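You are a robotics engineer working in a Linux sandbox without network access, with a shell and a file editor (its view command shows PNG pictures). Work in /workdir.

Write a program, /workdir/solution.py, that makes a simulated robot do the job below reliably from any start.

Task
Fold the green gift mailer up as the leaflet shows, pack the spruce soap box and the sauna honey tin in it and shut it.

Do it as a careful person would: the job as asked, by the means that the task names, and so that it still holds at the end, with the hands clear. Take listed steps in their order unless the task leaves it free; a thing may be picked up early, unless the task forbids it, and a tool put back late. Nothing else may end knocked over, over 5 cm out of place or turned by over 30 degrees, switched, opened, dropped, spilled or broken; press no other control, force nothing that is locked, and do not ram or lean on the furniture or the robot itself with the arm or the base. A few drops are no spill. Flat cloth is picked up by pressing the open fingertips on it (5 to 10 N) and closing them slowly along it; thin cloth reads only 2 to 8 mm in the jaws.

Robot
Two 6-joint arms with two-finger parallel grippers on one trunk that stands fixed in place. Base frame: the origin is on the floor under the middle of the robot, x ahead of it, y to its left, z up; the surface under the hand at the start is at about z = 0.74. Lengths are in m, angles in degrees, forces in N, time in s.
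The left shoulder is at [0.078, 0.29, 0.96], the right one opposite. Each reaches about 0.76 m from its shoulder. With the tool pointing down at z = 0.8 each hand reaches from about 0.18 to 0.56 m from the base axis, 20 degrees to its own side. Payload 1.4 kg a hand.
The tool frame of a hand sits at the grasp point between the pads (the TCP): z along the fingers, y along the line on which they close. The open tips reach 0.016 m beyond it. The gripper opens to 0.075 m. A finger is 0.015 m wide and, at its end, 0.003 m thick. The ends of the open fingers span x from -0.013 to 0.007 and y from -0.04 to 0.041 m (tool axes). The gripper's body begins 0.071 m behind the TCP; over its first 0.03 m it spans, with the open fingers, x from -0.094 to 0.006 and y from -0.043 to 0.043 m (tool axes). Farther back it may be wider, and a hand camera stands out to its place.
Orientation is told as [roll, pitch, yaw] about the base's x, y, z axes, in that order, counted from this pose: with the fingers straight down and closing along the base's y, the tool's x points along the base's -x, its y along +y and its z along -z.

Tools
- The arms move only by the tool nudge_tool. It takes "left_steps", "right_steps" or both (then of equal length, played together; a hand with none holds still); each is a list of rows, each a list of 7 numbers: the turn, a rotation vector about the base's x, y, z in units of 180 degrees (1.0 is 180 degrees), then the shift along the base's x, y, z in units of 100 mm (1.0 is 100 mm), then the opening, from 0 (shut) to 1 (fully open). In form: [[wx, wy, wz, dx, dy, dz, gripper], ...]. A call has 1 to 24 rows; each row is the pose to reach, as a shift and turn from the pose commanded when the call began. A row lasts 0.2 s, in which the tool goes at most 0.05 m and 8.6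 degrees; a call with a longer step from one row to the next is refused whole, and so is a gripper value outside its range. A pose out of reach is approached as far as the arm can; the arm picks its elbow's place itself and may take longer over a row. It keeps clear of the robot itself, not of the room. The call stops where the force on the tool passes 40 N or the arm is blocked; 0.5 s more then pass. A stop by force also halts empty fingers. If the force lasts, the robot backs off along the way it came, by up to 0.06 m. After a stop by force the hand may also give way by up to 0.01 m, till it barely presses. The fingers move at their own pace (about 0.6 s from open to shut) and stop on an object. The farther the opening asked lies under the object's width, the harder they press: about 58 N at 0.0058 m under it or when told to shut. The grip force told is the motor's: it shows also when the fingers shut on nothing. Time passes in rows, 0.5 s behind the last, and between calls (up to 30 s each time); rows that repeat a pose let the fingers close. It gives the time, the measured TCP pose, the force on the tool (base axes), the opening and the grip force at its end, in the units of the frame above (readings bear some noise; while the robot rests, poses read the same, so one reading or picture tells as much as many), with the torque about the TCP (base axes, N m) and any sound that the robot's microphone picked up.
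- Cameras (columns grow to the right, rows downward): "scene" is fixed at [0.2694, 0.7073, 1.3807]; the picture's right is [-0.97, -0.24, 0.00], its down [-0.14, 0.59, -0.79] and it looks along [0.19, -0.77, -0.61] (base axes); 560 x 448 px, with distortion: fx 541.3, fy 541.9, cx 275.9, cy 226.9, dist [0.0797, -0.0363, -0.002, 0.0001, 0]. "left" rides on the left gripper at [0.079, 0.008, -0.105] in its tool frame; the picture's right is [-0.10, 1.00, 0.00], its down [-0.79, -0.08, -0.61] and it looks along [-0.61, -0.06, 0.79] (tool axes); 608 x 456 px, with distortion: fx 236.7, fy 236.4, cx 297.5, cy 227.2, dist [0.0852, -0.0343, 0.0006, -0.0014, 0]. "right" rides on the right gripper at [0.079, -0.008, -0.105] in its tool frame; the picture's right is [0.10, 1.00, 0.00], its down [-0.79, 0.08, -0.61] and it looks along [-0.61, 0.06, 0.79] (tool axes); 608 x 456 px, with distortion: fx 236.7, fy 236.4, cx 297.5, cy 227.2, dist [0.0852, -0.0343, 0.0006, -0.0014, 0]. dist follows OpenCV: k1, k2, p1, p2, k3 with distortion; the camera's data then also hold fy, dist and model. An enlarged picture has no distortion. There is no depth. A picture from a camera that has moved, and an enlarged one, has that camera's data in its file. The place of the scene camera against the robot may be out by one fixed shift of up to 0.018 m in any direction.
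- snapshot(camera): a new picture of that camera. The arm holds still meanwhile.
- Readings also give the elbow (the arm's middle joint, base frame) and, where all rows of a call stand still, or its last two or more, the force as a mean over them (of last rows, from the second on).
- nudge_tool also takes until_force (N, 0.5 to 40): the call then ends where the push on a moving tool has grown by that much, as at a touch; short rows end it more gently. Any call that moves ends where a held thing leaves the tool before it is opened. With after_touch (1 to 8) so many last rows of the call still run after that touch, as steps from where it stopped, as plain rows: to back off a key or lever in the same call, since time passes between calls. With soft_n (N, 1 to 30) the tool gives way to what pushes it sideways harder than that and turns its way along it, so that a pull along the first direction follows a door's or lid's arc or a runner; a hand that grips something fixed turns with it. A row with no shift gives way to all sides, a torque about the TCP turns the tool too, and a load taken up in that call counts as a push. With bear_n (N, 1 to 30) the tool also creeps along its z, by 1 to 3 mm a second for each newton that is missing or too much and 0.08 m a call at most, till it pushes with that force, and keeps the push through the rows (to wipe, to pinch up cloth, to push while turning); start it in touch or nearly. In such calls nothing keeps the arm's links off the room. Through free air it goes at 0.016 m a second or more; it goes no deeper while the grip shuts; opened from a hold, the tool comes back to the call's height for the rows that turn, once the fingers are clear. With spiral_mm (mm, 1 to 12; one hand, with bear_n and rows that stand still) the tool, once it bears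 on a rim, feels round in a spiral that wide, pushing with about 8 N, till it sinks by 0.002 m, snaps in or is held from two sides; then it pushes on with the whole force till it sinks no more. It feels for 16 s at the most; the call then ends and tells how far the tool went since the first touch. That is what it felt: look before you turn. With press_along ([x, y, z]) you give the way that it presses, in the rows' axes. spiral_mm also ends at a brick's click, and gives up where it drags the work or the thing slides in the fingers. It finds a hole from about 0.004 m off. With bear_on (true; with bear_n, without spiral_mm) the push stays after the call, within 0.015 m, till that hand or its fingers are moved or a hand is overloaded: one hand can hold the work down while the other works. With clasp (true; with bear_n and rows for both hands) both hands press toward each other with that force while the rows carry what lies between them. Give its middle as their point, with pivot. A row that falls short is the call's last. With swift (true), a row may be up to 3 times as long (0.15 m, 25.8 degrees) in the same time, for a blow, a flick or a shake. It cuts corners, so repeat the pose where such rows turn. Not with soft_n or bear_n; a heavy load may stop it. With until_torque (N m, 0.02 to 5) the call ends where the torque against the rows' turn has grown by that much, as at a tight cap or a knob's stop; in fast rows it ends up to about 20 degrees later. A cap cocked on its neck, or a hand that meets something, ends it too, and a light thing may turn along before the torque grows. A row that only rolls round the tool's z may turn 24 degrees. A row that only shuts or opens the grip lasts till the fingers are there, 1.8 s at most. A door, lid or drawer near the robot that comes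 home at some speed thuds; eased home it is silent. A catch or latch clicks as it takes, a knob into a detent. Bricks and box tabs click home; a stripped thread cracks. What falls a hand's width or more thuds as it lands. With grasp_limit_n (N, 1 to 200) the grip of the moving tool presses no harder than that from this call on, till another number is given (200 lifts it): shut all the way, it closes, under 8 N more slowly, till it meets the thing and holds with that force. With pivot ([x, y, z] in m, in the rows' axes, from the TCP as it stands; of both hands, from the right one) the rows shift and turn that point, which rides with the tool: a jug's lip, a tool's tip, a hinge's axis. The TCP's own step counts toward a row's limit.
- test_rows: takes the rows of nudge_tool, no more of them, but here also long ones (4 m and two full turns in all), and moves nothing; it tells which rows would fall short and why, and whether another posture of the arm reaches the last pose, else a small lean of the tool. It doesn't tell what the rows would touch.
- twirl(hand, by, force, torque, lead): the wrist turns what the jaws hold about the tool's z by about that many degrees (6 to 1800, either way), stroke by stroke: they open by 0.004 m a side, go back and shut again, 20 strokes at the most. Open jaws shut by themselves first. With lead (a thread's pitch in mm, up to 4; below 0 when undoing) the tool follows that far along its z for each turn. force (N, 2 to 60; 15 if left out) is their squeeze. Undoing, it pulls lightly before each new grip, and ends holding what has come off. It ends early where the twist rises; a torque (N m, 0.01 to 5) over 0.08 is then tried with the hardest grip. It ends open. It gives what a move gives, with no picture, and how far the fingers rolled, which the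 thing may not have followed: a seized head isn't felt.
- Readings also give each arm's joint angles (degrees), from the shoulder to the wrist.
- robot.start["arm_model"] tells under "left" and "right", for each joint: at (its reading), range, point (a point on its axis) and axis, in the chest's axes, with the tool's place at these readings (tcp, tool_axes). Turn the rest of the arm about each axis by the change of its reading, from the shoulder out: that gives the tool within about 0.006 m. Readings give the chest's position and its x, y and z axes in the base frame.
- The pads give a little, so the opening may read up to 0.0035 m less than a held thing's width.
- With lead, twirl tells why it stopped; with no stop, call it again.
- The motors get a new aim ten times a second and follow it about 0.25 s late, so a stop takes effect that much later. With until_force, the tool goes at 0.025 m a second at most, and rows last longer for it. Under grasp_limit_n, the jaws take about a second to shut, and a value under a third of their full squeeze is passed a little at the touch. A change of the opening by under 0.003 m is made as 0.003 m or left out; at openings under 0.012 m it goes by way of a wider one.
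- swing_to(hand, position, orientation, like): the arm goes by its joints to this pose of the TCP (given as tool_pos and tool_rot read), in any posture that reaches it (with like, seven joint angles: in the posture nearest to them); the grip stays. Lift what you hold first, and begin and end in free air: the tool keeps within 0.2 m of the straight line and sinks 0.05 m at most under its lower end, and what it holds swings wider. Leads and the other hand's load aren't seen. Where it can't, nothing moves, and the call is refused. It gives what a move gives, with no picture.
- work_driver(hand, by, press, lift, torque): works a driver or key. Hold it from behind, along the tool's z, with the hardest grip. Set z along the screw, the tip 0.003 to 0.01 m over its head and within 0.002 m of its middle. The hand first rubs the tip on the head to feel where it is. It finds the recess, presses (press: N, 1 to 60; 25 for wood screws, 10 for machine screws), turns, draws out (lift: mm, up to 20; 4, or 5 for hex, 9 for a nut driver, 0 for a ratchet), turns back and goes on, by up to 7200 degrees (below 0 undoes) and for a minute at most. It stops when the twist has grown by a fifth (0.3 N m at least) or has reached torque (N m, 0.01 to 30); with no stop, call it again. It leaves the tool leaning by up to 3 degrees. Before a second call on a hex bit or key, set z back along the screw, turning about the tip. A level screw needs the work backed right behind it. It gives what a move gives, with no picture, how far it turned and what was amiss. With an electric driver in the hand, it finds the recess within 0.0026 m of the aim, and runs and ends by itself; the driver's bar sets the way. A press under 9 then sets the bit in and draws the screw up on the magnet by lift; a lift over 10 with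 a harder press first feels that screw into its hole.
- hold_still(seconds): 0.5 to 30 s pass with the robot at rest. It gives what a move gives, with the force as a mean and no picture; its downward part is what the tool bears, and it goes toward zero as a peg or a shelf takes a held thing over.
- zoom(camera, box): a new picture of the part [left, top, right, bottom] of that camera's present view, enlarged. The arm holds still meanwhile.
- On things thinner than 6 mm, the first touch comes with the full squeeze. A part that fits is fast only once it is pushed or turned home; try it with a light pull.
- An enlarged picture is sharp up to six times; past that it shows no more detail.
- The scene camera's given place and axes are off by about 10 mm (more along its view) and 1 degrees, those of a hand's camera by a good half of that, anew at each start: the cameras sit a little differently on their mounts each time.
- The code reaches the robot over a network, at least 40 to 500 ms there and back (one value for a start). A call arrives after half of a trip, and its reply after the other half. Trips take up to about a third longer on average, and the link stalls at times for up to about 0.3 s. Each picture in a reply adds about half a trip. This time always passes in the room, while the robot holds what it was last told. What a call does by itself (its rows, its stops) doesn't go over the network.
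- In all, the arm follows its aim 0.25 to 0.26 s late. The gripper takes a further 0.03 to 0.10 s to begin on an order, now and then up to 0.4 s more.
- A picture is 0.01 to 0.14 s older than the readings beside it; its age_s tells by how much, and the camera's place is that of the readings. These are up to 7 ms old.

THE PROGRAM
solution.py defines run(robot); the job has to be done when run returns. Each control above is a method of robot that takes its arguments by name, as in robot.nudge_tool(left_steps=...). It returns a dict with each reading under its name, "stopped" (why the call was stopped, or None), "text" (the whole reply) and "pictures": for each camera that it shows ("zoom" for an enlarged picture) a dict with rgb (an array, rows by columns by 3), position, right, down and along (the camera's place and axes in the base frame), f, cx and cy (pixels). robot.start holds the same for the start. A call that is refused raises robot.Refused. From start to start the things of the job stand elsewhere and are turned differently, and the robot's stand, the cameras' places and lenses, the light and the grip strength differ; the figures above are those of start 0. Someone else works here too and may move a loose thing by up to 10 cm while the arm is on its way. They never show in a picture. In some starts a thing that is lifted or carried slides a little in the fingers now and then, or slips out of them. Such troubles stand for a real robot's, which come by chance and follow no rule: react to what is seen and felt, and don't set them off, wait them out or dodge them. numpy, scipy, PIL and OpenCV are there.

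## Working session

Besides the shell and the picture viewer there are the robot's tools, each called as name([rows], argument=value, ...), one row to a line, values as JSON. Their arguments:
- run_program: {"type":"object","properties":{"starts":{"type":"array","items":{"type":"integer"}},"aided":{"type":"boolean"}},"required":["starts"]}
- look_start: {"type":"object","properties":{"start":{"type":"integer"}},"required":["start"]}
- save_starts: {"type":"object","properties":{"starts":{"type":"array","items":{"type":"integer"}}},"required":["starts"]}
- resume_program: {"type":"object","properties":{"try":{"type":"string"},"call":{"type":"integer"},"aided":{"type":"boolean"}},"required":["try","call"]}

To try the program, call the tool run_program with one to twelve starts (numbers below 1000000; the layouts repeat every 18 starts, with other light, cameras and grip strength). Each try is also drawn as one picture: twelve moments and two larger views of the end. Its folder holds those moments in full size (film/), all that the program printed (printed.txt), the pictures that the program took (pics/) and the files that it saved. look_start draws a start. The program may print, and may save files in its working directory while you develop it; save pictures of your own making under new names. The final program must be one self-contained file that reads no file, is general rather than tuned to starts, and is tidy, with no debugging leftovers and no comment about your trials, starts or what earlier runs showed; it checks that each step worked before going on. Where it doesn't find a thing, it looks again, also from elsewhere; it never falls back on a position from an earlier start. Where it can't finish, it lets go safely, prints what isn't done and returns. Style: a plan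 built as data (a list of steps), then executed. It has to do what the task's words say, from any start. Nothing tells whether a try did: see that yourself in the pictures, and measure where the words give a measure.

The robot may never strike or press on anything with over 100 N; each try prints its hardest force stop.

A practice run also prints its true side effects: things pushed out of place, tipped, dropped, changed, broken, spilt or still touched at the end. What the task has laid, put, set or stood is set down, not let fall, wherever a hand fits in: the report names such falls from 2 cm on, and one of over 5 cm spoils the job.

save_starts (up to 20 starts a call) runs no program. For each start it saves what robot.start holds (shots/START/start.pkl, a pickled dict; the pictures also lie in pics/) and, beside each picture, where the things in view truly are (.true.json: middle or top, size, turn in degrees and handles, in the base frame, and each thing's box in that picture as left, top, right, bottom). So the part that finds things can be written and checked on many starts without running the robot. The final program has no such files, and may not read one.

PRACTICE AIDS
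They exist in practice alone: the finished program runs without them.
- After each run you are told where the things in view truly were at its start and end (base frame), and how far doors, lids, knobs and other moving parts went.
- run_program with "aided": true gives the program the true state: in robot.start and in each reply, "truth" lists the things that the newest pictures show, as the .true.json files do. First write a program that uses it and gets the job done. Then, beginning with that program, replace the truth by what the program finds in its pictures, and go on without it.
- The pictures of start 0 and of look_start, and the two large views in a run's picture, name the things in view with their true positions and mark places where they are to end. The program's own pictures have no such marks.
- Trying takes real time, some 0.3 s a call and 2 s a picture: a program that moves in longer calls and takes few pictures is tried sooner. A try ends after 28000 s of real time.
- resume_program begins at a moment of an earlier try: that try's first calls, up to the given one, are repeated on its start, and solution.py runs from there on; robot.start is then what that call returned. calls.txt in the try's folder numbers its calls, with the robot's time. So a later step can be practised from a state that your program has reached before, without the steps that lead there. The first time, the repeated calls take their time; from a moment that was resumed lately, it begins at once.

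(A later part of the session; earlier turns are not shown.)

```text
truly, at the start (base frame, m): green gift mailer middle [0.376, -0.231, 0.741], turned -76.0 degrees; spruce soap box middle [0.473, 0.122, 0.753], turned -99.0 degrees; green gift mailer inside top [0.38, -0.23, 0.743], turned -76.0 degrees; sauna honey tin middle [0.563, 0.101, 0.753], turned -109.0 degrees; green gift mailer front wall middle [0.294, -0.251, 0.741], turned to 0.0 degrees (shut 90.0, open 0.0); green gift mailer left front ear middle [0.269, -0.145, 0.741], turned to -0.0 degrees (shut 90.0, open 0.0); green gift mailer right front ear middle [0.321, -0.356, 0.741], turned to -0.0 degrees (shut 90.0, open 0.0); green gift mailer left outer wall middle [0.348, -0.115, 0.741], turned to -0.0 degrees (shut 90.0, open 0.0); green gift mailer right outer wall middle [0.404, -0.346, 0.741], turned to -0.0 degrees (shut 90.0, open 0.0); green gift mailer back wall middle [0.458, -0.211, 0.741], turned to -0.0 degrees (shut 90.0, open 0.0); green gift mailer left wall top middle [0.34, -0.082, 0.741], turned to 0.0 degrees (shut 90.0, open 0.0); green gift mailer right wall top middle [0.412, -0.379, 0.741], turned to 0.0 degrees (shut 90.0, open 0.0); green gift mailer left back ear middle [0.431, -0.106, 0.741], turned to 0.0 degrees (shut 90.0, open 0.0); green gift mailer right back ear middle [0.482, -0.317, 0.741], turned to 0.0 degrees (shut 90.0, open 0.0); green gift mailer left inner wall middle [0.332, -0.05, 0.741], turned to 0.0 degrees (shut 90.0, open 0.0); green gift mailer right inner wall middle [0.42, -0.412, 0.741], turned to 0.0 degrees (shut 90.0, open 0.0)
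truly, at the end (base frame, m): green gift mailer middle [0.389, -0.068, 0.741], turned -98.0 degrees; spruce soap box middle [0.395, -0.099, 0.752], turned -7.0 degrees; green gift mailer inside top [0.393, -0.069, 0.743], turned -98.0 degrees; sauna honey tin middle [0.395, -0.032, 0.752], turned -96.0 degrees; green gift mailer right wall top middle [0.377, -0.153, 0.802], turned to 90.5 degrees (shut 90.0, open 0.0); green gift mailer right outer wall middle [0.377, -0.156, 0.772], turned to 89.5 degrees (shut 90.0, open 0.0); green gift mailer right lid wing middle [0.38, -0.145, 0.778], turned to 90.2 degrees (shut 90.0, open 0.0); green gift mailer right inner wall middle [0.378, -0.149, 0.772], turned to 88.9 degrees (shut 90.0, open 0.0); green gift mailer left wall top middle [0.4, 0.016, 0.803], turned to 84.3 degrees (shut 90.0, open 0.0); green gift mailer lid middle [0.389, -0.068, 0.8], turned to 91.5 degrees (shut 90.0, open 0.0); green gift mailer left outer wall middle [0.4, 0.019, 0.772], turned to 89.6 degrees (shut 90.0, open 0.0); green gift mailer left inner wall middle [0.399, 0.012, 0.773], turned to 95.0 degrees (shut 90.0, open 0.0); green gift mailer left lid wing middle [0.4, 0.007, 0.778], turned to 92.5 degrees (shut 90.0, open 0.0); green gift mailer tuck flap middle [0.338, -0.061, 0.771], turned to 88.1 degrees (shut 90.0, open 0.0); green gift mailer front wall middle [0.335, -0.061, 0.772], turned to 89.4 degrees (shut 90.0, open 0.0); green gift mailer back wall middle [0.442, -0.075, 0.772], turned to 91.0 degrees (shut 90.0, open 0.0)
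truly, parts that move: green gift mailer front wall turns from 90 (shut) to 0 (open) degrees: 0 at the start, 0 to 156.5 on the way, 89.4 at the end; green gift mailer left front ear turns from 90 (shut) to 0 (open) degrees: -0 at the start, -48.2 to 172 on the way, 89.5 at the end; green gift mailer right front ear turns from 90 (shut) to 0 (open) degrees: -0 at the start, -48.2 to 172 on the way, 89.5 at the end; green gift mailer left outer wall turns from 90 (shut) to 0 (open) degrees: -0 at the start, -0.1 to 90.8 on the way, 89.6 at the end; green gift mailer right outer wall turns from 90 (shut) to 0 (open) degrees: -0 at the start, -0 to 90.5 on the way, 89.5 at the end; green gift mailer back wall turns from 90 (shut) to 0 (open) degrees: -0 at the start, -0 to 156 on the way, 91 at the end; green gift mailer left wall top turns from 90 (shut) to 0 (open) degrees: 0 at the start, -0.3 to 96.4 on the way, 84.3 at the end; green gift mailer right wall top turns from 90 (shut) to 0 (open) degrees: 0 at the start, -0.2 to 98.9 on the way, 90.5 at the end
The mailer is folded, packed and shut.

start 136: the program ran to its end; ended at 544 s after 421 calls; force stops 0; side effects: none; picture: runs/117_start136/film.png
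truly, at the start (base frame, m): green gift mailer middle [0.305, -0.172, 0.741], turned -117.0 degrees; spruce soap box middle [0.327, 0.246, 0.753], turned -125.0 degrees; green gift mailer inside top [0.308, -0.174, 0.743], turned -117.0 degrees; sauna honey tin middle [0.4, 0.188, 0.753], turned -135.0 degrees; green gift mailer back wall middle [0.38, -0.21, 0.741], turned to -0.0 degrees (shut 90.0, open 0.0); small order tray middle [0.362, 0.218, 0.745], turned -129.0 degrees; green gift mailer right back ear middle [0.33, -0.306, 0.741], turned to 0.0 degrees (shut 90.0, open 0.0); green gift mailer left back ear middle [0.427, -0.112, 0.741], turned to 0.0 degrees (shut 90.0, open 0.0); green gift mailer lid middle [0.454, -0.247, 0.741], turned to -0.0 degrees (shut 90.0, open 0.0); green gift mailer right outer wall middle [0.251, -0.278, 0.741], turned to -0.0 degrees (shut 90.0, open 0.0); green gift mailer front wall middle [0.229, -0.134, 0.741], turned to 0.0 degrees (shut 90.0, open 0.0); green gift mailer left outer wall middle [0.358, -0.065, 0.741], turned to -0.0 degrees (shut 90.0, open 0.0); green gift mailer left inner wall middle [0.388, -0.005, 0.741], turned to 0.0 degrees (shut 90.0, open 0.0); green gift mailer right lid wing middle [0.41, -0.336, 0.741], turned to 0.0 degrees (shut 90.0, open 0.0); green gift mailer right wall top middle [0.236, -0.309, 0.741], turned to 0.0 degrees (shut 90.0, open 0.0); green gift mailer left front ear middle [0.279, -0.037, 0.741], turned to -0.0 degrees (shut 90.0, open 0.0)
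truly, at the end (base frame, m): green gift mailer middle [0.405, -0.07, 0.741], turned -100.0 degrees; spruce soap box middle [0.411, -0.105, 0.752], turned 169.0 degrees; green gift mailer inside top [0.409, -0.071, 0.743], turned -100.0 degrees; sauna honey tin middle [0.415, -0.04, 0.752], turned -128.0 degrees; green gift mailer right wall top middle [0.39, -0.154, 0.803], turned to 84.7 degrees (shut 90.0, open 0.0); green gift mailer right outer wall middle [0.389, -0.157, 0.772], turned to 89.6 degrees (shut 90.0, open 0.0); green gift mailer right lid wing middle [0.392, -0.146, 0.778], turned to 90.5 degrees (shut 90.0, open 0.0); green gift mailer right inner wall middle [0.39, -0.15, 0.773], turned to 95.1 degrees (shut 90.0, open 0.0); green gift mailer left wall top middle [0.421, 0.014, 0.803], turned to 87.6 degrees (shut 90.0, open 0.0); small order tray middle [0.362, 0.218, 0.745], turned -128.0 degrees; green gift mailer lid middle [0.406, -0.07, 0.8], turned to 91.5 degrees (shut 90.0, open 0.0); green gift mailer left outer wall middle [0.421, 0.017, 0.772], turned to 89.5 degrees (shut 90.0, open 0.0); green gift mailer left inner wall middle [0.42, 0.01, 0.773], turned to 91.7 degrees (shut 90.0, open 0.0); green gift mailer left lid wing middle [0.42, 0.004, 0.778], turned to 92.7 degrees (shut 90.0, open 0.0); green gift mailer tuck flap middle [0.355, -0.061, 0.771], turned to 88.1 degrees (shut 90.0, open 0.0); green gift mailer front wall middle [0.352, -0.06, 0.772], turned to 89.4 degrees (shut 90.0, open 0.0)
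truly, parts that move: green gift mailer back wall turns from 90 (shut) to 0 (open) degrees: -0 at the start, -0 to 156.8 on the way, 91 at the end; green gift mailer right back ear turns from 90 (shut) to 0 (open) degrees: 0 at the start, -51.6 to 172 on the way, 89.5 at the end; green gift mailer left back ear turns from 90 (shut) to 0 (open) degrees: 0 at the start, -51.6 to 165.3 on the way, 89.5 at the end; green gift mailer lid turns from 90 (shut) to 0 (open) degrees: -0 at the start, -12.1 to 91.5 on the way, 91.5 at the end; green gift mailer right outer wall turns from 90 (shut) to 0 (open) degrees: -0 at the start, -0 to 90.5 on the way, 89.6 at the end; green gift mailer front wall turns from 90 (shut) to 0 (open) degrees: 0 at the start, 0 to 157.7 on the way, 89.4 at the end; green gift mailer left outer wall turns from 90 (shut) to 0 (open) degrees: -0 at the start, -0.1 to 90.7 on the way, 89.5 at the end; green gift mailer left inner wall turns from 90 (shut) to 0 (open) degrees: 0 at the start, 0 to 111.1 on the way, 91.7 at the end
The mailer is folded, packed and shut.

start 139: the program ran to its end; ended at 544 s after 415 calls; force stops 0; side effects: none; picture: runs/117_start139/film.png
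truly, at the start (base frame, m): green gift mailer middle [0.351, -0.133, 0.741], turned -106.0 degrees; spruce soap box middle [0.27, 0.183, 0.753], turned -91.0 degrees; green gift mailer inside top [0.355, -0.134, 0.743], turned -106.0 degrees; sauna honey tin middle [0.363, 0.175, 0.753], turned -101.0 degrees; green gift mailer front wall middle [0.27, -0.11, 0.741], turned to 0.0 degrees (shut 90.0, open 0.0); small order tray middle [0.315, 0.179, 0.745], turned -95.0 degrees; green gift mailer right front ear middle [0.241, -0.215, 0.741], turned to -0.0 degrees (shut 90.0, open 0.0); green gift mailer left inner wall middle [0.401, 0.046, 0.741], turned to 0.0 degrees (shut 90.0, open 0.0); green gift mailer right outer wall middle [0.318, -0.247, 0.741], turned to -0.0 degrees (shut 90.0, open 0.0); green gift mailer left front ear middle [0.3, -0.006, 0.741], turned to -0.0 degrees (shut 90.0, open 0.0); green gift mailer back wall middle [0.432, -0.156, 0.741], turned to -0.0 degrees (shut 90.0, open 0.0); green gift mailer left outer wall middle [0.383, -0.018, 0.741], turned to -0.0 degrees (shut 90.0, open 0.0); green gift mailer left wall top middle [0.392, 0.014, 0.741], turned to 0.0 degrees (shut 90.0, open 0.0); green gift mailer right wall top middle [0.309, -0.28, 0.741], turned to 0.0 degrees (shut 90.0, open 0.0); green gift mailer right back ear middle [0.401, -0.26, 0.741], turned to 0.0 degrees (shut 90.0, open 0.0); green gift mailer left back ear middle [0.46, -0.051, 0.741], turned to 0.0 degrees (shut 90.0, open 0.0)
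truly, at the end (base frame, m): green gift mailer middle [0.391, -0.067, 0.741], turned -102.0 degrees; spruce soap box middle [0.396, -0.101, 0.752], turned -12.0 degrees; green gift mailer inside top [0.395, -0.067, 0.743], turned -102.0 degrees; sauna honey tin middle [0.399, -0.031, 0.752], turned -92.0 degrees; green gift mailer right wall top middle [0.374, -0.15, 0.802], turned to 91.6 degrees (shut 90.0, open 0.0); green gift mailer right outer wall middle [0.373, -0.153, 0.772], turned to 89.6 degrees (shut 90.0, open 0.0); green gift mailer right lid wing middle [0.377, -0.142, 0.778], turned to 91.2 degrees (shut 90.0, open 0.0); green gift mailer right inner wall middle [0.375, -0.146, 0.772], turned to 87.8 degrees (shut 90.0, open 0.0); green gift mailer left wall top middle [0.409, 0.017, 0.803], turned to 89.5 degrees (shut 90.0, open 0.0); green gift mailer lid middle [0.392, -0.067, 0.8], turned to 91.5 degrees (shut 90.0, open 0.0); small order tray middle [0.315, 0.179, 0.745], turned -95.0 degrees; green gift mailer left outer wall middle [0.41, 0.02, 0.772], turned to 89.5 degrees (shut 90.0, open 0.0); green gift mailer left inner wall middle [0.408, 0.013, 0.773], turned to 89.9 degrees (shut 90.0, open 0.0); green gift mailer left lid wing middle [0.408, 0.007, 0.778], turned to 93.3 degrees (shut 90.0, open 0.0); green gift mailer tuck flap middle [0.341, -0.056, 0.771], turned to 88.1 degrees (shut 90.0, open 0.0); green gift mailer front wall middle [0.338, -0.055, 0.772], turned to 89.4 degrees (shut 90.0, open 0.0)
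truly, parts that move: green gift mailer front wall turns from 90 (shut) to 0 (open) degrees: 0 at the start, 0 to 157.1 on the way, 89.4 at the end; green gift mailer right front ear turns from 90 (shut) to 0 (open) degrees: -0 at the start, -49.6 to 172 on the way, 89.5 at the end; green gift mailer left inner wall turns from 90 (shut) to 0 (open) degrees: 0 at the start, 0 to 112.1 on the way, 89.9 at the end; green gift mailer right outer wall turns from 90 (shut) to 0 (open) degrees: -0 at the start, -0 to 90.4 on the way, 89.6 at the end; green gift mailer left front ear turns from 90 (shut) to 0 (open) degrees: -0 at the start, -49.6 to 172 on the way, 89.5 at the end; green gift mailer back wall turns from 90 (shut) to 0 (open) degrees: -0 at the start, -0 to 162.7 on the way, 91 at the end; green gift mailer left outer wall turns from 90 (shut) to 0 (open) degrees: -0 at the start, -0.1 to 90.5 on the way, 89.5 at the end; green gift mailer left wall top turns from 90 (shut) to 0 (open) degrees: 0 at the start, -0.2 to 99.4 on the way, 89.5 at the end
Trouble in the step "pack the spruce soap box": the spruce soap box has left the jaws.
The mailer is folded, packed and shut.

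start 143: the program ran to its end; ended at 555 s after 425 calls; force stops 0; side effects: none; picture: runs/117_start143/film.png
truly, at the start (base frame, m): green gift mailer middle [0.384, -0.171, 0.741], turned -88.0 degrees; spruce soap box middle [0.391, 0.143, 0.753], turned -112.0 degrees; green gift mailer inside top [0.388, -0.171, 0.743], turned -88.0 degrees; sauna honey tin middle [0.474, 0.103, 0.753], turned -122.0 degrees; small order tray middle [0.431, 0.124, 0.745], turned -116.0 degrees; green gift mailer left inner wall middle [0.377, 0.015, 0.741], turned to 0.0 degrees (shut 90.0, open 0.0); green gift mailer right outer wall middle [0.388, -0.29, 0.741], turned to -0.0 degrees (shut 90.0, open 0.0); green gift mailer front wall middle [0.3, -0.174, 0.741], turned to 0.0 degrees (shut 90.0, open 0.0); green gift mailer right front ear middle [0.304, -0.283, 0.741], turned to -0.0 degrees (shut 90.0, open 0.0); green gift mailer left wall top middle [0.378, -0.018, 0.741], turned to 0.0 degrees (shut 90.0, open 0.0); green gift mailer right wall top middle [0.389, -0.324, 0.741], turned to 0.0 degrees (shut 90.0, open 0.0); green gift mailer back wall middle [0.468, -0.168, 0.741], turned to -0.0 degrees (shut 90.0, open 0.0); green gift mailer right back ear middle [0.471, -0.277, 0.741], turned to 0.0 degrees (shut 90.0, open 0.0); green gift mailer left outer wall middle [0.379, -0.052, 0.741], turned to -0.0 degrees (shut 90.0, open 0.0); green gift mailer right inner wall middle [0.39, -0.357, 0.741], turned to 0.0 degrees (shut 90.0, open 0.0); green gift mailer left front ear middle [0.297, -0.065, 0.741], turned to -0.0 degrees (shut 90.0, open 0.0)
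truly, at the end (base frame, m): green gift mailer middle [0.388, -0.081, 0.741], turned -101.0 degrees; spruce soap box middle [0.39, -0.112, 0.752], turned -9.0 degrees; green gift mailer inside top [0.392, -0.082, 0.743], turned -101.0 degrees; sauna honey tin middle [0.392, -0.042, 0.752], turned -81.0 degrees; green gift mailer right wall top middle [0.372, -0.165, 0.803], turned to 89.2 degrees (shut 90.0, open 0.0); green gift mailer right outer wall middle [0.371, -0.168, 0.772], turned to 89.5 degrees (shut 90.0, open 0.0); green gift mailer right lid wing middle [0.374, -0.157, 0.778], turned to 90.7 degrees (shut 90.0, open 0.0); green gift mailer right inner wall middle [0.372, -0.161, 0.773], turned to 90.1 degrees (shut 90.0, open 0.0); small order tray middle [0.431, 0.124, 0.745], turned -116.0 degrees; green gift mailer left wall top middle [0.404, 0.002, 0.803], turned to 88.5 degrees (shut 90.0, open 0.0); green gift mailer lid middle [0.388, -0.081, 0.8], turned to 91.5 degrees (shut 90.0, open 0.0); green gift mailer left outer wall middle [0.405, 0.006, 0.772], turned to 89.5 degrees (shut 90.0, open 0.0); green gift mailer left inner wall middle [0.404, -0.001, 0.773], turned to 90.8 degrees (shut 90.0, open 0.0); green gift mailer left lid wing middle [0.404, -0.007, 0.778], turned to 92.5 degrees (shut 90.0, open 0.0); green gift mailer tuck flap middle [0.338, -0.071, 0.771], turned to 88.1 degrees (shut 90.0, open 0.0); green gift mailer front wall middle [0.335, -0.071, 0.772], turned to 89.4 degrees (shut 90.0, open 0.0)
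truly, parts that move: green gift mailer left inner wall turns from 90 (shut) to 0 (open) degrees: 0 at the start, 0 to 109.4 on the way, 90.8 at the end; green gift mailer right outer wall turns from 90 (shut) to 0 (open) degrees: -0 at the start, -0 to 90.5 on the way, 89.5 at the end; green gift mailer front wall turns from 90 (shut) to 0 (open) degrees: 0 at the start, 0 to 152.8 on the way, 89.4 at the end; green gift mailer right front ear turns from 90 (shut) to 0 (open) degrees: -0 at the start, -35.6 to 170.7 on the way, 89.5 at the end; green gift mailer left wall top turns from 90 (shut) to 0 (open) degrees: 0 at the start, -0.2 to 99.4 on the way, 88.5 at the end; green gift mailer right wall top turns from 90 (shut) to 0 (open) degrees: 0 at the start, -0.2 to 99.5 on the way, 89.2 at the end; green gift mailer back wall turns from 90 (shut) to 0 (open) degrees: -0 at the start, -0 to 162.2 on the way, 91 at the end; green gift mailer right back ear turns from 90 (shut) to 0 (open) degrees: 0 at the start, -71.7 to 172 on the way, 89.5 at the end
The mailer is folded, packed and shut.

start 145: the program ran to its end; ended at 600 s after 431 calls; force stops 0; side effects: none; picture: runs/117_start145/film.png
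truly, at the start (base frame, m): green gift mailer middle [0.377, -0.184, 0.741], turned -67.0 degrees; spruce soap box middle [0.517, 0.134, 0.753], turned 101.0 degrees; green gift mailer inside top [0.381, -0.182, 0.743], turned -67.0 degrees; sauna honey tin middle [0.425, 0.122, 0.753], turned 91.0 degrees; green gift mailer front wall middle [0.3, -0.217, 0.741], turned to 0.0 degrees (shut 90.0, open 0.0); green gift mailer back wall middle [0.455, -0.151, 0.741], turned to -0.0 degrees (shut 90.0, open 0.0); water jug middle [0.485, 0.67, 0.912], turned -70.0 degrees; green gift mailer right outer wall middle [0.423, -0.294, 0.741], turned to -0.0 degrees (shut 90.0, open 0.0); green gift mailer right front ear middle [0.343, -0.316, 0.741], turned to -0.0 degrees (shut 90.0, open 0.0); green gift mailer left outer wall middle [0.331, -0.074, 0.741], turned to -0.0 degrees (shut 90.0, open 0.0); green gift mailer right back ear middle [0.496, -0.252, 0.741], turned to 0.0 degrees (shut 90.0, open 0.0); green gift mailer left front ear middle [0.258, -0.116, 0.741], turned to -0.0 degrees (shut 90.0, open 0.0); green gift mailer right wall top middle [0.436, -0.325, 0.741], turned to 0.0 degrees (shut 90.0, open 0.0); green gift mailer left back ear middle [0.412, -0.052, 0.741], turned to 0.0 degrees (shut 90.0, open 0.0); green gift mailer left wall top middle [0.318, -0.043, 0.741], turned to 0.0 degrees (shut 90.0, open 0.0); green gift mailer right inner wall middle [0.449, -0.356, 0.741], turned to 0.0 degrees (shut 90.0, open 0.0)
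truly, at the end (base frame, m): green gift mailer middle [0.396, -0.058, 0.741], turned -98.0 degrees; spruce soap box middle [0.4, -0.096, 0.752], turned 172.0 degrees; green gift mailer inside top [0.4, -0.059, 0.743], turned -98.0 degrees; sauna honey tin middle [0.399, -0.027, 0.752], turned 108.0 degrees; green gift mailer right wall top middle [0.384, -0.143, 0.803], turned to 89.5 degrees (shut 90.0, open 0.0); green gift mailer right outer wall middle [0.383, -0.146, 0.772], turned to 89.5 degrees (shut 90.0, open 0.0); green gift mailer right lid wing middle [0.386, -0.134, 0.778], turned to 92.8 degrees (shut 90.0, open 0.0); green gift mailer right inner wall middle [0.384, -0.139, 0.773], turned to 89.9 degrees (shut 90.0, open 0.0); green gift mailer lid middle [0.396, -0.058, 0.8], turned to 91.5 degrees (shut 90.0, open 0.0); small order tray middle [0.473, 0.13, 0.745], turned 97.0 degrees; green gift mailer left wall top middle [0.408, 0.026, 0.803], turned to 85.2 degrees (shut 90.0, open 0.0); green gift mailer tuck flap middle [0.345, -0.051, 0.771], turned to 88.1 degrees (shut 90.0, open 0.0); green gift mailer left outer wall middle [0.408, 0.029, 0.772], turned to 89.6 degrees (shut 90.0, open 0.0); green gift mailer front wall middle [0.342, -0.051, 0.772], turned to 89.4 degrees (shut 90.0, open 0.0); green gift mailer back wall middle [0.449, -0.066, 0.772], turned to 91.1 degrees (shut 90.0, open 0.0); green gift mailer left inner wall middle [0.407, 0.022, 0.773], turned to 94.1 degrees (shut 90.0, open 0.0)
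truly, parts that move: green gift mailer front wall turns from 90 (shut) to 0 (open) degrees: 0 at the start, 0 to 158 on the way, 89.4 at the end; green gift mailer back wall turns from 90 (shut) to 0 (open) degrees: -0 at the start, -0 to 159.9 on the way, 91.1 at the end; green gift mailer right outer wall turns from 90 (shut) to 0 (open) degrees: -0 at the start, -0 to 90.5 on the way, 89.5 at the end; green gift mailer right front ear turns from 90 (shut) to 0 (open) degrees: -0 at the start, -53.7 to 170.9 on the way, 89.5 at the end; green gift mailer left outer wall turns from 90 (shut) to 0 (open) degrees: -0 at the start, -0.1 to 90.5 on the way, 89.6 at the end; green gift mailer right back ear turns from 90 (shut) to 0 (open) degrees: 0 at the start, -62.1 to 172 on the way, 89.5 at the end; green gift mailer left front ear turns from 90 (shut) to 0 (open) degrees: -0 at the start, -53.7 to 172 on the way, 89.5 at the end; green gift mailer right wall top turns from 90 (shut) to 0 (open) degrees: 0 at the start, -0.3 to 99.8 on the way, 89.5 at the end
The mailer is folded, packed and shut.

start 146: the program ran to its end; ended at 684 s after 482 calls; force stops 3, the hardest at 49 N; side effects: none; picture: runs/117_start146/film.png
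truly, at the start (base frame, m): green gift mailer middle [0.302, -0.144, 0.741], turned -89.0 degrees; spruce soap box middle [0.436, 0.164, 0.753], turned 46.0 degrees; green gift mailer inside top [0.306, -0.144, 0.743], turned -89.0 degrees; sauna honey tin middle [0.374, 0.233, 0.753], turned 36.0 degrees; small order tray middle [0.406, 0.197, 0.745], turned 42.0 degrees; green gift mailer back wall middle [0.387, -0.142, 0.741], turned to -0.0 degrees (shut 90.0, open 0.0); green gift mailer front wall middle [0.218, -0.146, 0.741], turned to -0.0 degrees (shut 90.0, open 0.0); green gift mailer left outer wall middle [0.299, -0.025, 0.741], turned to -0.0 degrees (shut 90.0, open 0.0); green gift mailer left back ear middle [0.382, -0.033, 0.741], turned to 0.0 degrees (shut 90.0, open 0.0); green gift mailer left front ear middle [0.216, -0.038, 0.741], turned to -0.0 degrees (shut 90.0, open 0.0); green gift mailer left inner wall middle [0.297, 0.042, 0.741], turned to 0.0 degrees (shut 90.0, open 0.0); green gift mailer left wall top middle [0.298, 0.009, 0.741], turned to 0.0 degrees (shut 90.0, open 0.0); green gift mailer right outer wall middle [0.305, -0.263, 0.741], turned to -0.0 degrees (shut 90.0, open 0.0); green gift mailer right back ear middle [0.388, -0.251, 0.741], turned to 0.0 degrees (shut 90.0, open 0.0); green gift mailer right front ear middle [0.222, -0.255, 0.741], turned to -0.0 degrees (shut 90.0, open 0.0); green gift mailer lid middle [0.469, -0.14, 0.741], turned to -0.0 degrees (shut 90.0, open 0.0)
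truly, at the end (base frame, m): green gift mailer middle [0.38, -0.062, 0.741], turned -99.0 degrees; spruce soap box middle [0.385, -0.1, 0.752], turned -10.0 degrees; green gift mailer inside top [0.384, -0.062, 0.743], turned -99.0 degrees; sauna honey tin middle [0.385, -0.031, 0.752], turned 38.0 degrees; green gift mailer right wall top middle [0.366, -0.146, 0.803], turned to 89.9 degrees (shut 90.0, open 0.0); green gift mailer right outer wall middle [0.365, -0.149, 0.772], turned to 89.5 degrees (shut 90.0, open 0.0); green gift mailer right lid wing middle [0.368, -0.137, 0.778], turned to 90.7 degrees (shut 90.0, open 0.0); green gift mailer right inner wall middle [0.366, -0.142, 0.773], turned to 89.4 degrees (shut 90.0, open 0.0); small order tray middle [0.406, 0.197, 0.745], turned 42.0 degrees; green gift mailer lid middle [0.38, -0.062, 0.8], turned to 91.5 degrees (shut 90.0, open 0.0); green gift mailer left wall top middle [0.394, 0.023, 0.803], turned to 86.6 degrees (shut 90.0, open 0.0); green gift mailer left outer wall middle [0.394, 0.026, 0.772], turned to 89.6 degrees (shut 90.0, open 0.0); green gift mailer tuck flap middle [0.329, -0.053, 0.771], turned to 88.1 degrees (shut 90.0, open 0.0); green gift mailer front wall middle [0.326, -0.053, 0.772], turned to 89.4 degrees (shut 90.0, open 0.0); green gift mailer left inner wall middle [0.393, 0.019, 0.773], turned to 92.7 degrees (shut 90.0, open 0.0); green gift mailer back wall middle [0.432, -0.07, 0.772], turned to 91.1 degrees (shut 90.0, open 0.0)
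truly, parts that move: green gift mailer back wall turns from 90 (shut) to 0 (open) degrees: -0 at the start, -0 to 158.8 on the way, 91.1 at the end; green gift mailer front wall turns from 90 (shut) to 0 (open) degrees: -0 at the start, -0 to 150.4 on the way, 89.4 at the end; green gift mailer left outer wall turns from 90 (shut) to 0 (open) degrees: -0 at the start, -0.3 to 90.5 on the way, 89.6 at the end; green gift mailer left back ear turns from 90 (shut) to 0 (open) degrees: 0 at the start, -58.6 to 171.8 on the way, 89.5 at the end; green gift mailer left front ear turns from 90 (shut) to 0 (open) degrees: -0 at the start, -28.3 to 172 on the way, 89.5 at the end; green gift mailer left inner wall turns from 90 (shut) to 0 (open) degrees: 0 at the start, -0.8 to 111 on the way, 92.7 at the end; green gift mailer left wall top turns from 90 (shut) to 0 (open) degrees: 0 at the start, -1 to 99.1 on the way, 86.6 at the end; green gift mailer right outer wall turns from 90 (shut) to 0 (open) degrees: -0 at the start, -0 to 91.2 on the way, 89.5 at the end
Trouble in the step "fold the back wall up": the left arm did not get through its move.
Trouble in the step "roll the right side over its ears": the right arm did not get through its move.
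Trouble in the step "roll the right side over its ears": the right arm did not get through its move.
The mailer is folded, packed and shut.

start 161: the program ran to its end; ended at 604 s after 412 calls; force stops 0; side effects: none; picture: runs/117_start161/film.png
truly, at the start (base frame, m): green gift mailer middle [0.384, -0.171, 0.741], turned -88.0 degrees; spruce soap box middle [0.391, 0.143, 0.753], turned -112.0 degrees; green gift mailer inside top [0.388, -0.171, 0.743], turned -88.0 degrees; sauna honey tin middle [0.474, 0.103, 0.753], turned -122.0 degrees; green gift mailer right front ear middle [0.304, -0.283, 0.741], turned to -0.0 degrees (shut 90.0, open 0.0); green gift mailer front wall middle [0.3, -0.174, 0.741], turned to 0.0 degrees (shut 90.0, open 0.0); green gift mailer right outer wall middle [0.388, -0.29, 0.741], turned to -0.0 degrees (shut 90.0, open 0.0); green gift mailer right wall top middle [0.389, -0.324, 0.741], turned to 0.0 degrees (shut 90.0, open 0.0); green gift mailer right inner wall middle [0.39, -0.357, 0.741], turned to 0.0 degrees (shut 90.0, open 0.0); green gift mailer right back ear middle [0.471, -0.277, 0.741], turned to 0.0 degrees (shut 90.0, open 0.0); green gift mailer back wall middle [0.468, -0.168, 0.741], turned to -0.0 degrees (shut 90.0, open 0.0); green gift mailer left front ear middle [0.297, -0.065, 0.741], turned to -0.0 degrees (shut 90.0, open 0.0); green gift mailer left outer wall middle [0.379, -0.052, 0.741], turned to -0.0 degrees (shut 90.0, open 0.0); water jug middle [0.485, 0.67, 0.912], turned -70.0 degrees; green gift mailer left wall top middle [0.378, -0.018, 0.741], turned to 0.0 degrees (shut 90.0, open 0.0); green gift mailer left back ear middle [0.463, -0.06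, 0.741], turned to 0.0 degrees (shut 90.0, open 0.0)
truly, at the end (base frame, m): green gift mailer middle [0.4, -0.069, 0.741], turned -100.0 degrees; spruce soap box middle [0.406, -0.104, 0.752], turned -10.0 degrees; green gift mailer inside top [0.403, -0.07, 0.743], turned -100.0 degrees; sauna honey tin middle [0.409, -0.031, 0.752], turned -109.0 degrees; green gift mailer right wall top middle [0.384, -0.153, 0.803], turned to 85.1 degrees (shut 90.0, open 0.0); green gift mailer right outer wall middle [0.384, -0.156, 0.772], turned to 89.6 degrees (shut 90.0, open 0.0); green gift mailer right lid wing middle [0.387, -0.144, 0.778], turned to 92.9 degrees (shut 90.0, open 0.0); green gift mailer right inner wall middle [0.385, -0.149, 0.773], turned to 94.3 degrees (shut 90.0, open 0.0); small order tray middle [0.431, 0.124, 0.745], turned -116.0 degrees; green gift mailer left wall top middle [0.415, 0.015, 0.803], turned to 90.2 degrees (shut 90.0, open 0.0); green gift mailer lid middle [0.4, -0.069, 0.8], turned to 91.5 degrees (shut 90.0, open 0.0); green gift mailer left outer wall middle [0.415, 0.018, 0.772], turned to 89.5 degrees (shut 90.0, open 0.0); green gift mailer left inner wall middle [0.414, 0.011, 0.773], turned to 89.2 degrees (shut 90.0, open 0.0); green gift mailer left lid wing middle [0.414, 0.006, 0.778], turned to 92.3 degrees (shut 90.0, open 0.0); green gift mailer tuck flap middle [0.349, -0.06, 0.771], turned to 88.1 degrees (shut 90.0, open 0.0); green gift mailer front wall middle [0.346, -0.06, 0.772], turned to 89.4 degrees (shut 90.0, open 0.0)
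truly, parts that move: green gift mailer right front ear turns from 90 (shut) to 0 (open) degrees: -0 at the start, -35.2 to 172 on the way, 89.5 at the end; green gift mailer front wall turns from 90 (shut) to 0 (open) degrees: 0 at the start, 0 to 152.4 on the way, 89.4 at the end; green gift mailer right outer wall turns from 90 (shut) to 0 (open) degrees: -0 at the start, -0 to 90.5 on the way, 89.6 at the end; green gift mailer right wall top turns from 90 (shut) to 0 (open) degrees: 0 at the start, -0.3 to 99.5 on the way, 85.1 at the end; green gift mailer right inner wall turns from 90 (shut) to 0 (open) degrees: 0 at the start, 0 to 109.9 on the way, 94.3 at the end; green gift mailer right back ear turns from 90 (shut) to 0 (open) degrees: 0 at the start, -58 to 172 on the way, 89.5 at the end; green gift mailer back wall turns from 90 (shut) to 0 (open) degrees: -0 at the start, -0 to 158.8 on the way, 91 at the end; green gift mailer left front ear turns from 90 (shut) to 0 (open) degrees: -0 at the start, -35.2 to 172 on the way, 89.5 at the end
The mailer is folded, packed and shut.
```

```bash
cd /workdir; cmp solution.py dev/final_116.py && echo same; python3 -m py_compile solution.py && wc -l solution.py; for d in runs/116_* runs/117_*; do echo "$(basename $d): $(tr '\n' '|' < $d/printed.txt | cut -c1-330)"; done | grep -v ': The mailer is folded, packed and shut.|$'; grep -l 'folded, packed and shut' runs/116_*/printed.txt runs/117_*/printed.txt | wc -l
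```

```text
same
1692 solution.py
116_start128: Trouble in the step "fold the right wing of the lid": the right wing has not come round to the lid.|The mailer is folded, packed and shut.|
117_start114: Trouble in the step "pack the spruce soap box": the spruce soap box has left the jaws.|Trouble in the step "pack the sauna honey tin": the sauna honey tin is not in the jaws.|The mailer is folded, packed and shut.|
117_start139: Trouble in the step "pack the spruce soap box": the spruce soap box has left the jaws.|The mailer is folded, packed and shut.|
117_start146: Trouble in the step "fold the back wall up": the left arm did not get through its move.|Trouble in the step "roll the right side over its ears": the right arm did not get through its move.|Trouble in the step "roll the right side over its ears": the right arm did not get through its move.|The mailer is folded, packed and shut.|
24
```

View /workdir/runs/117_start146/film.png

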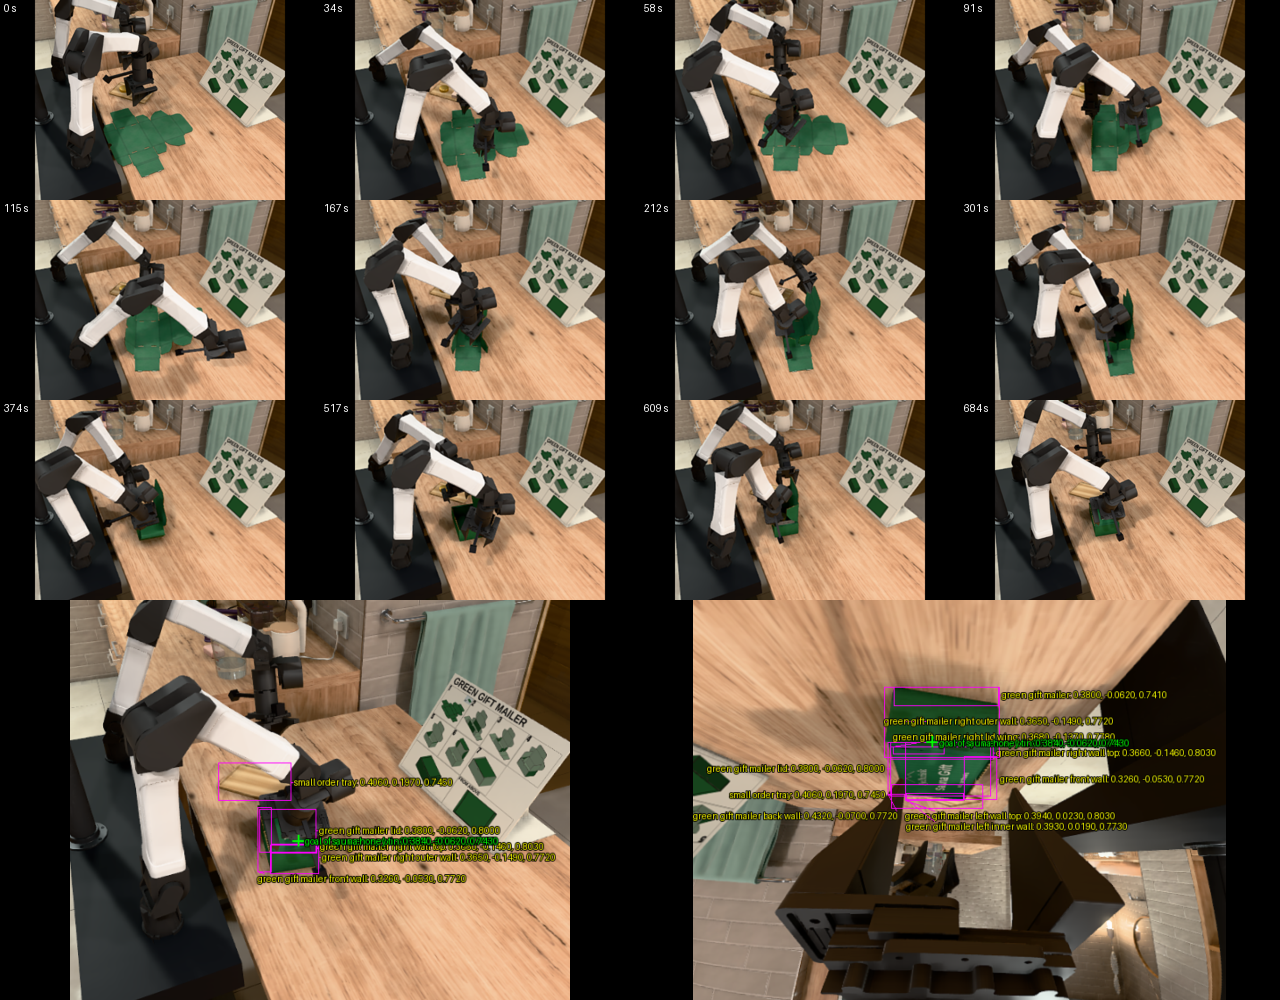

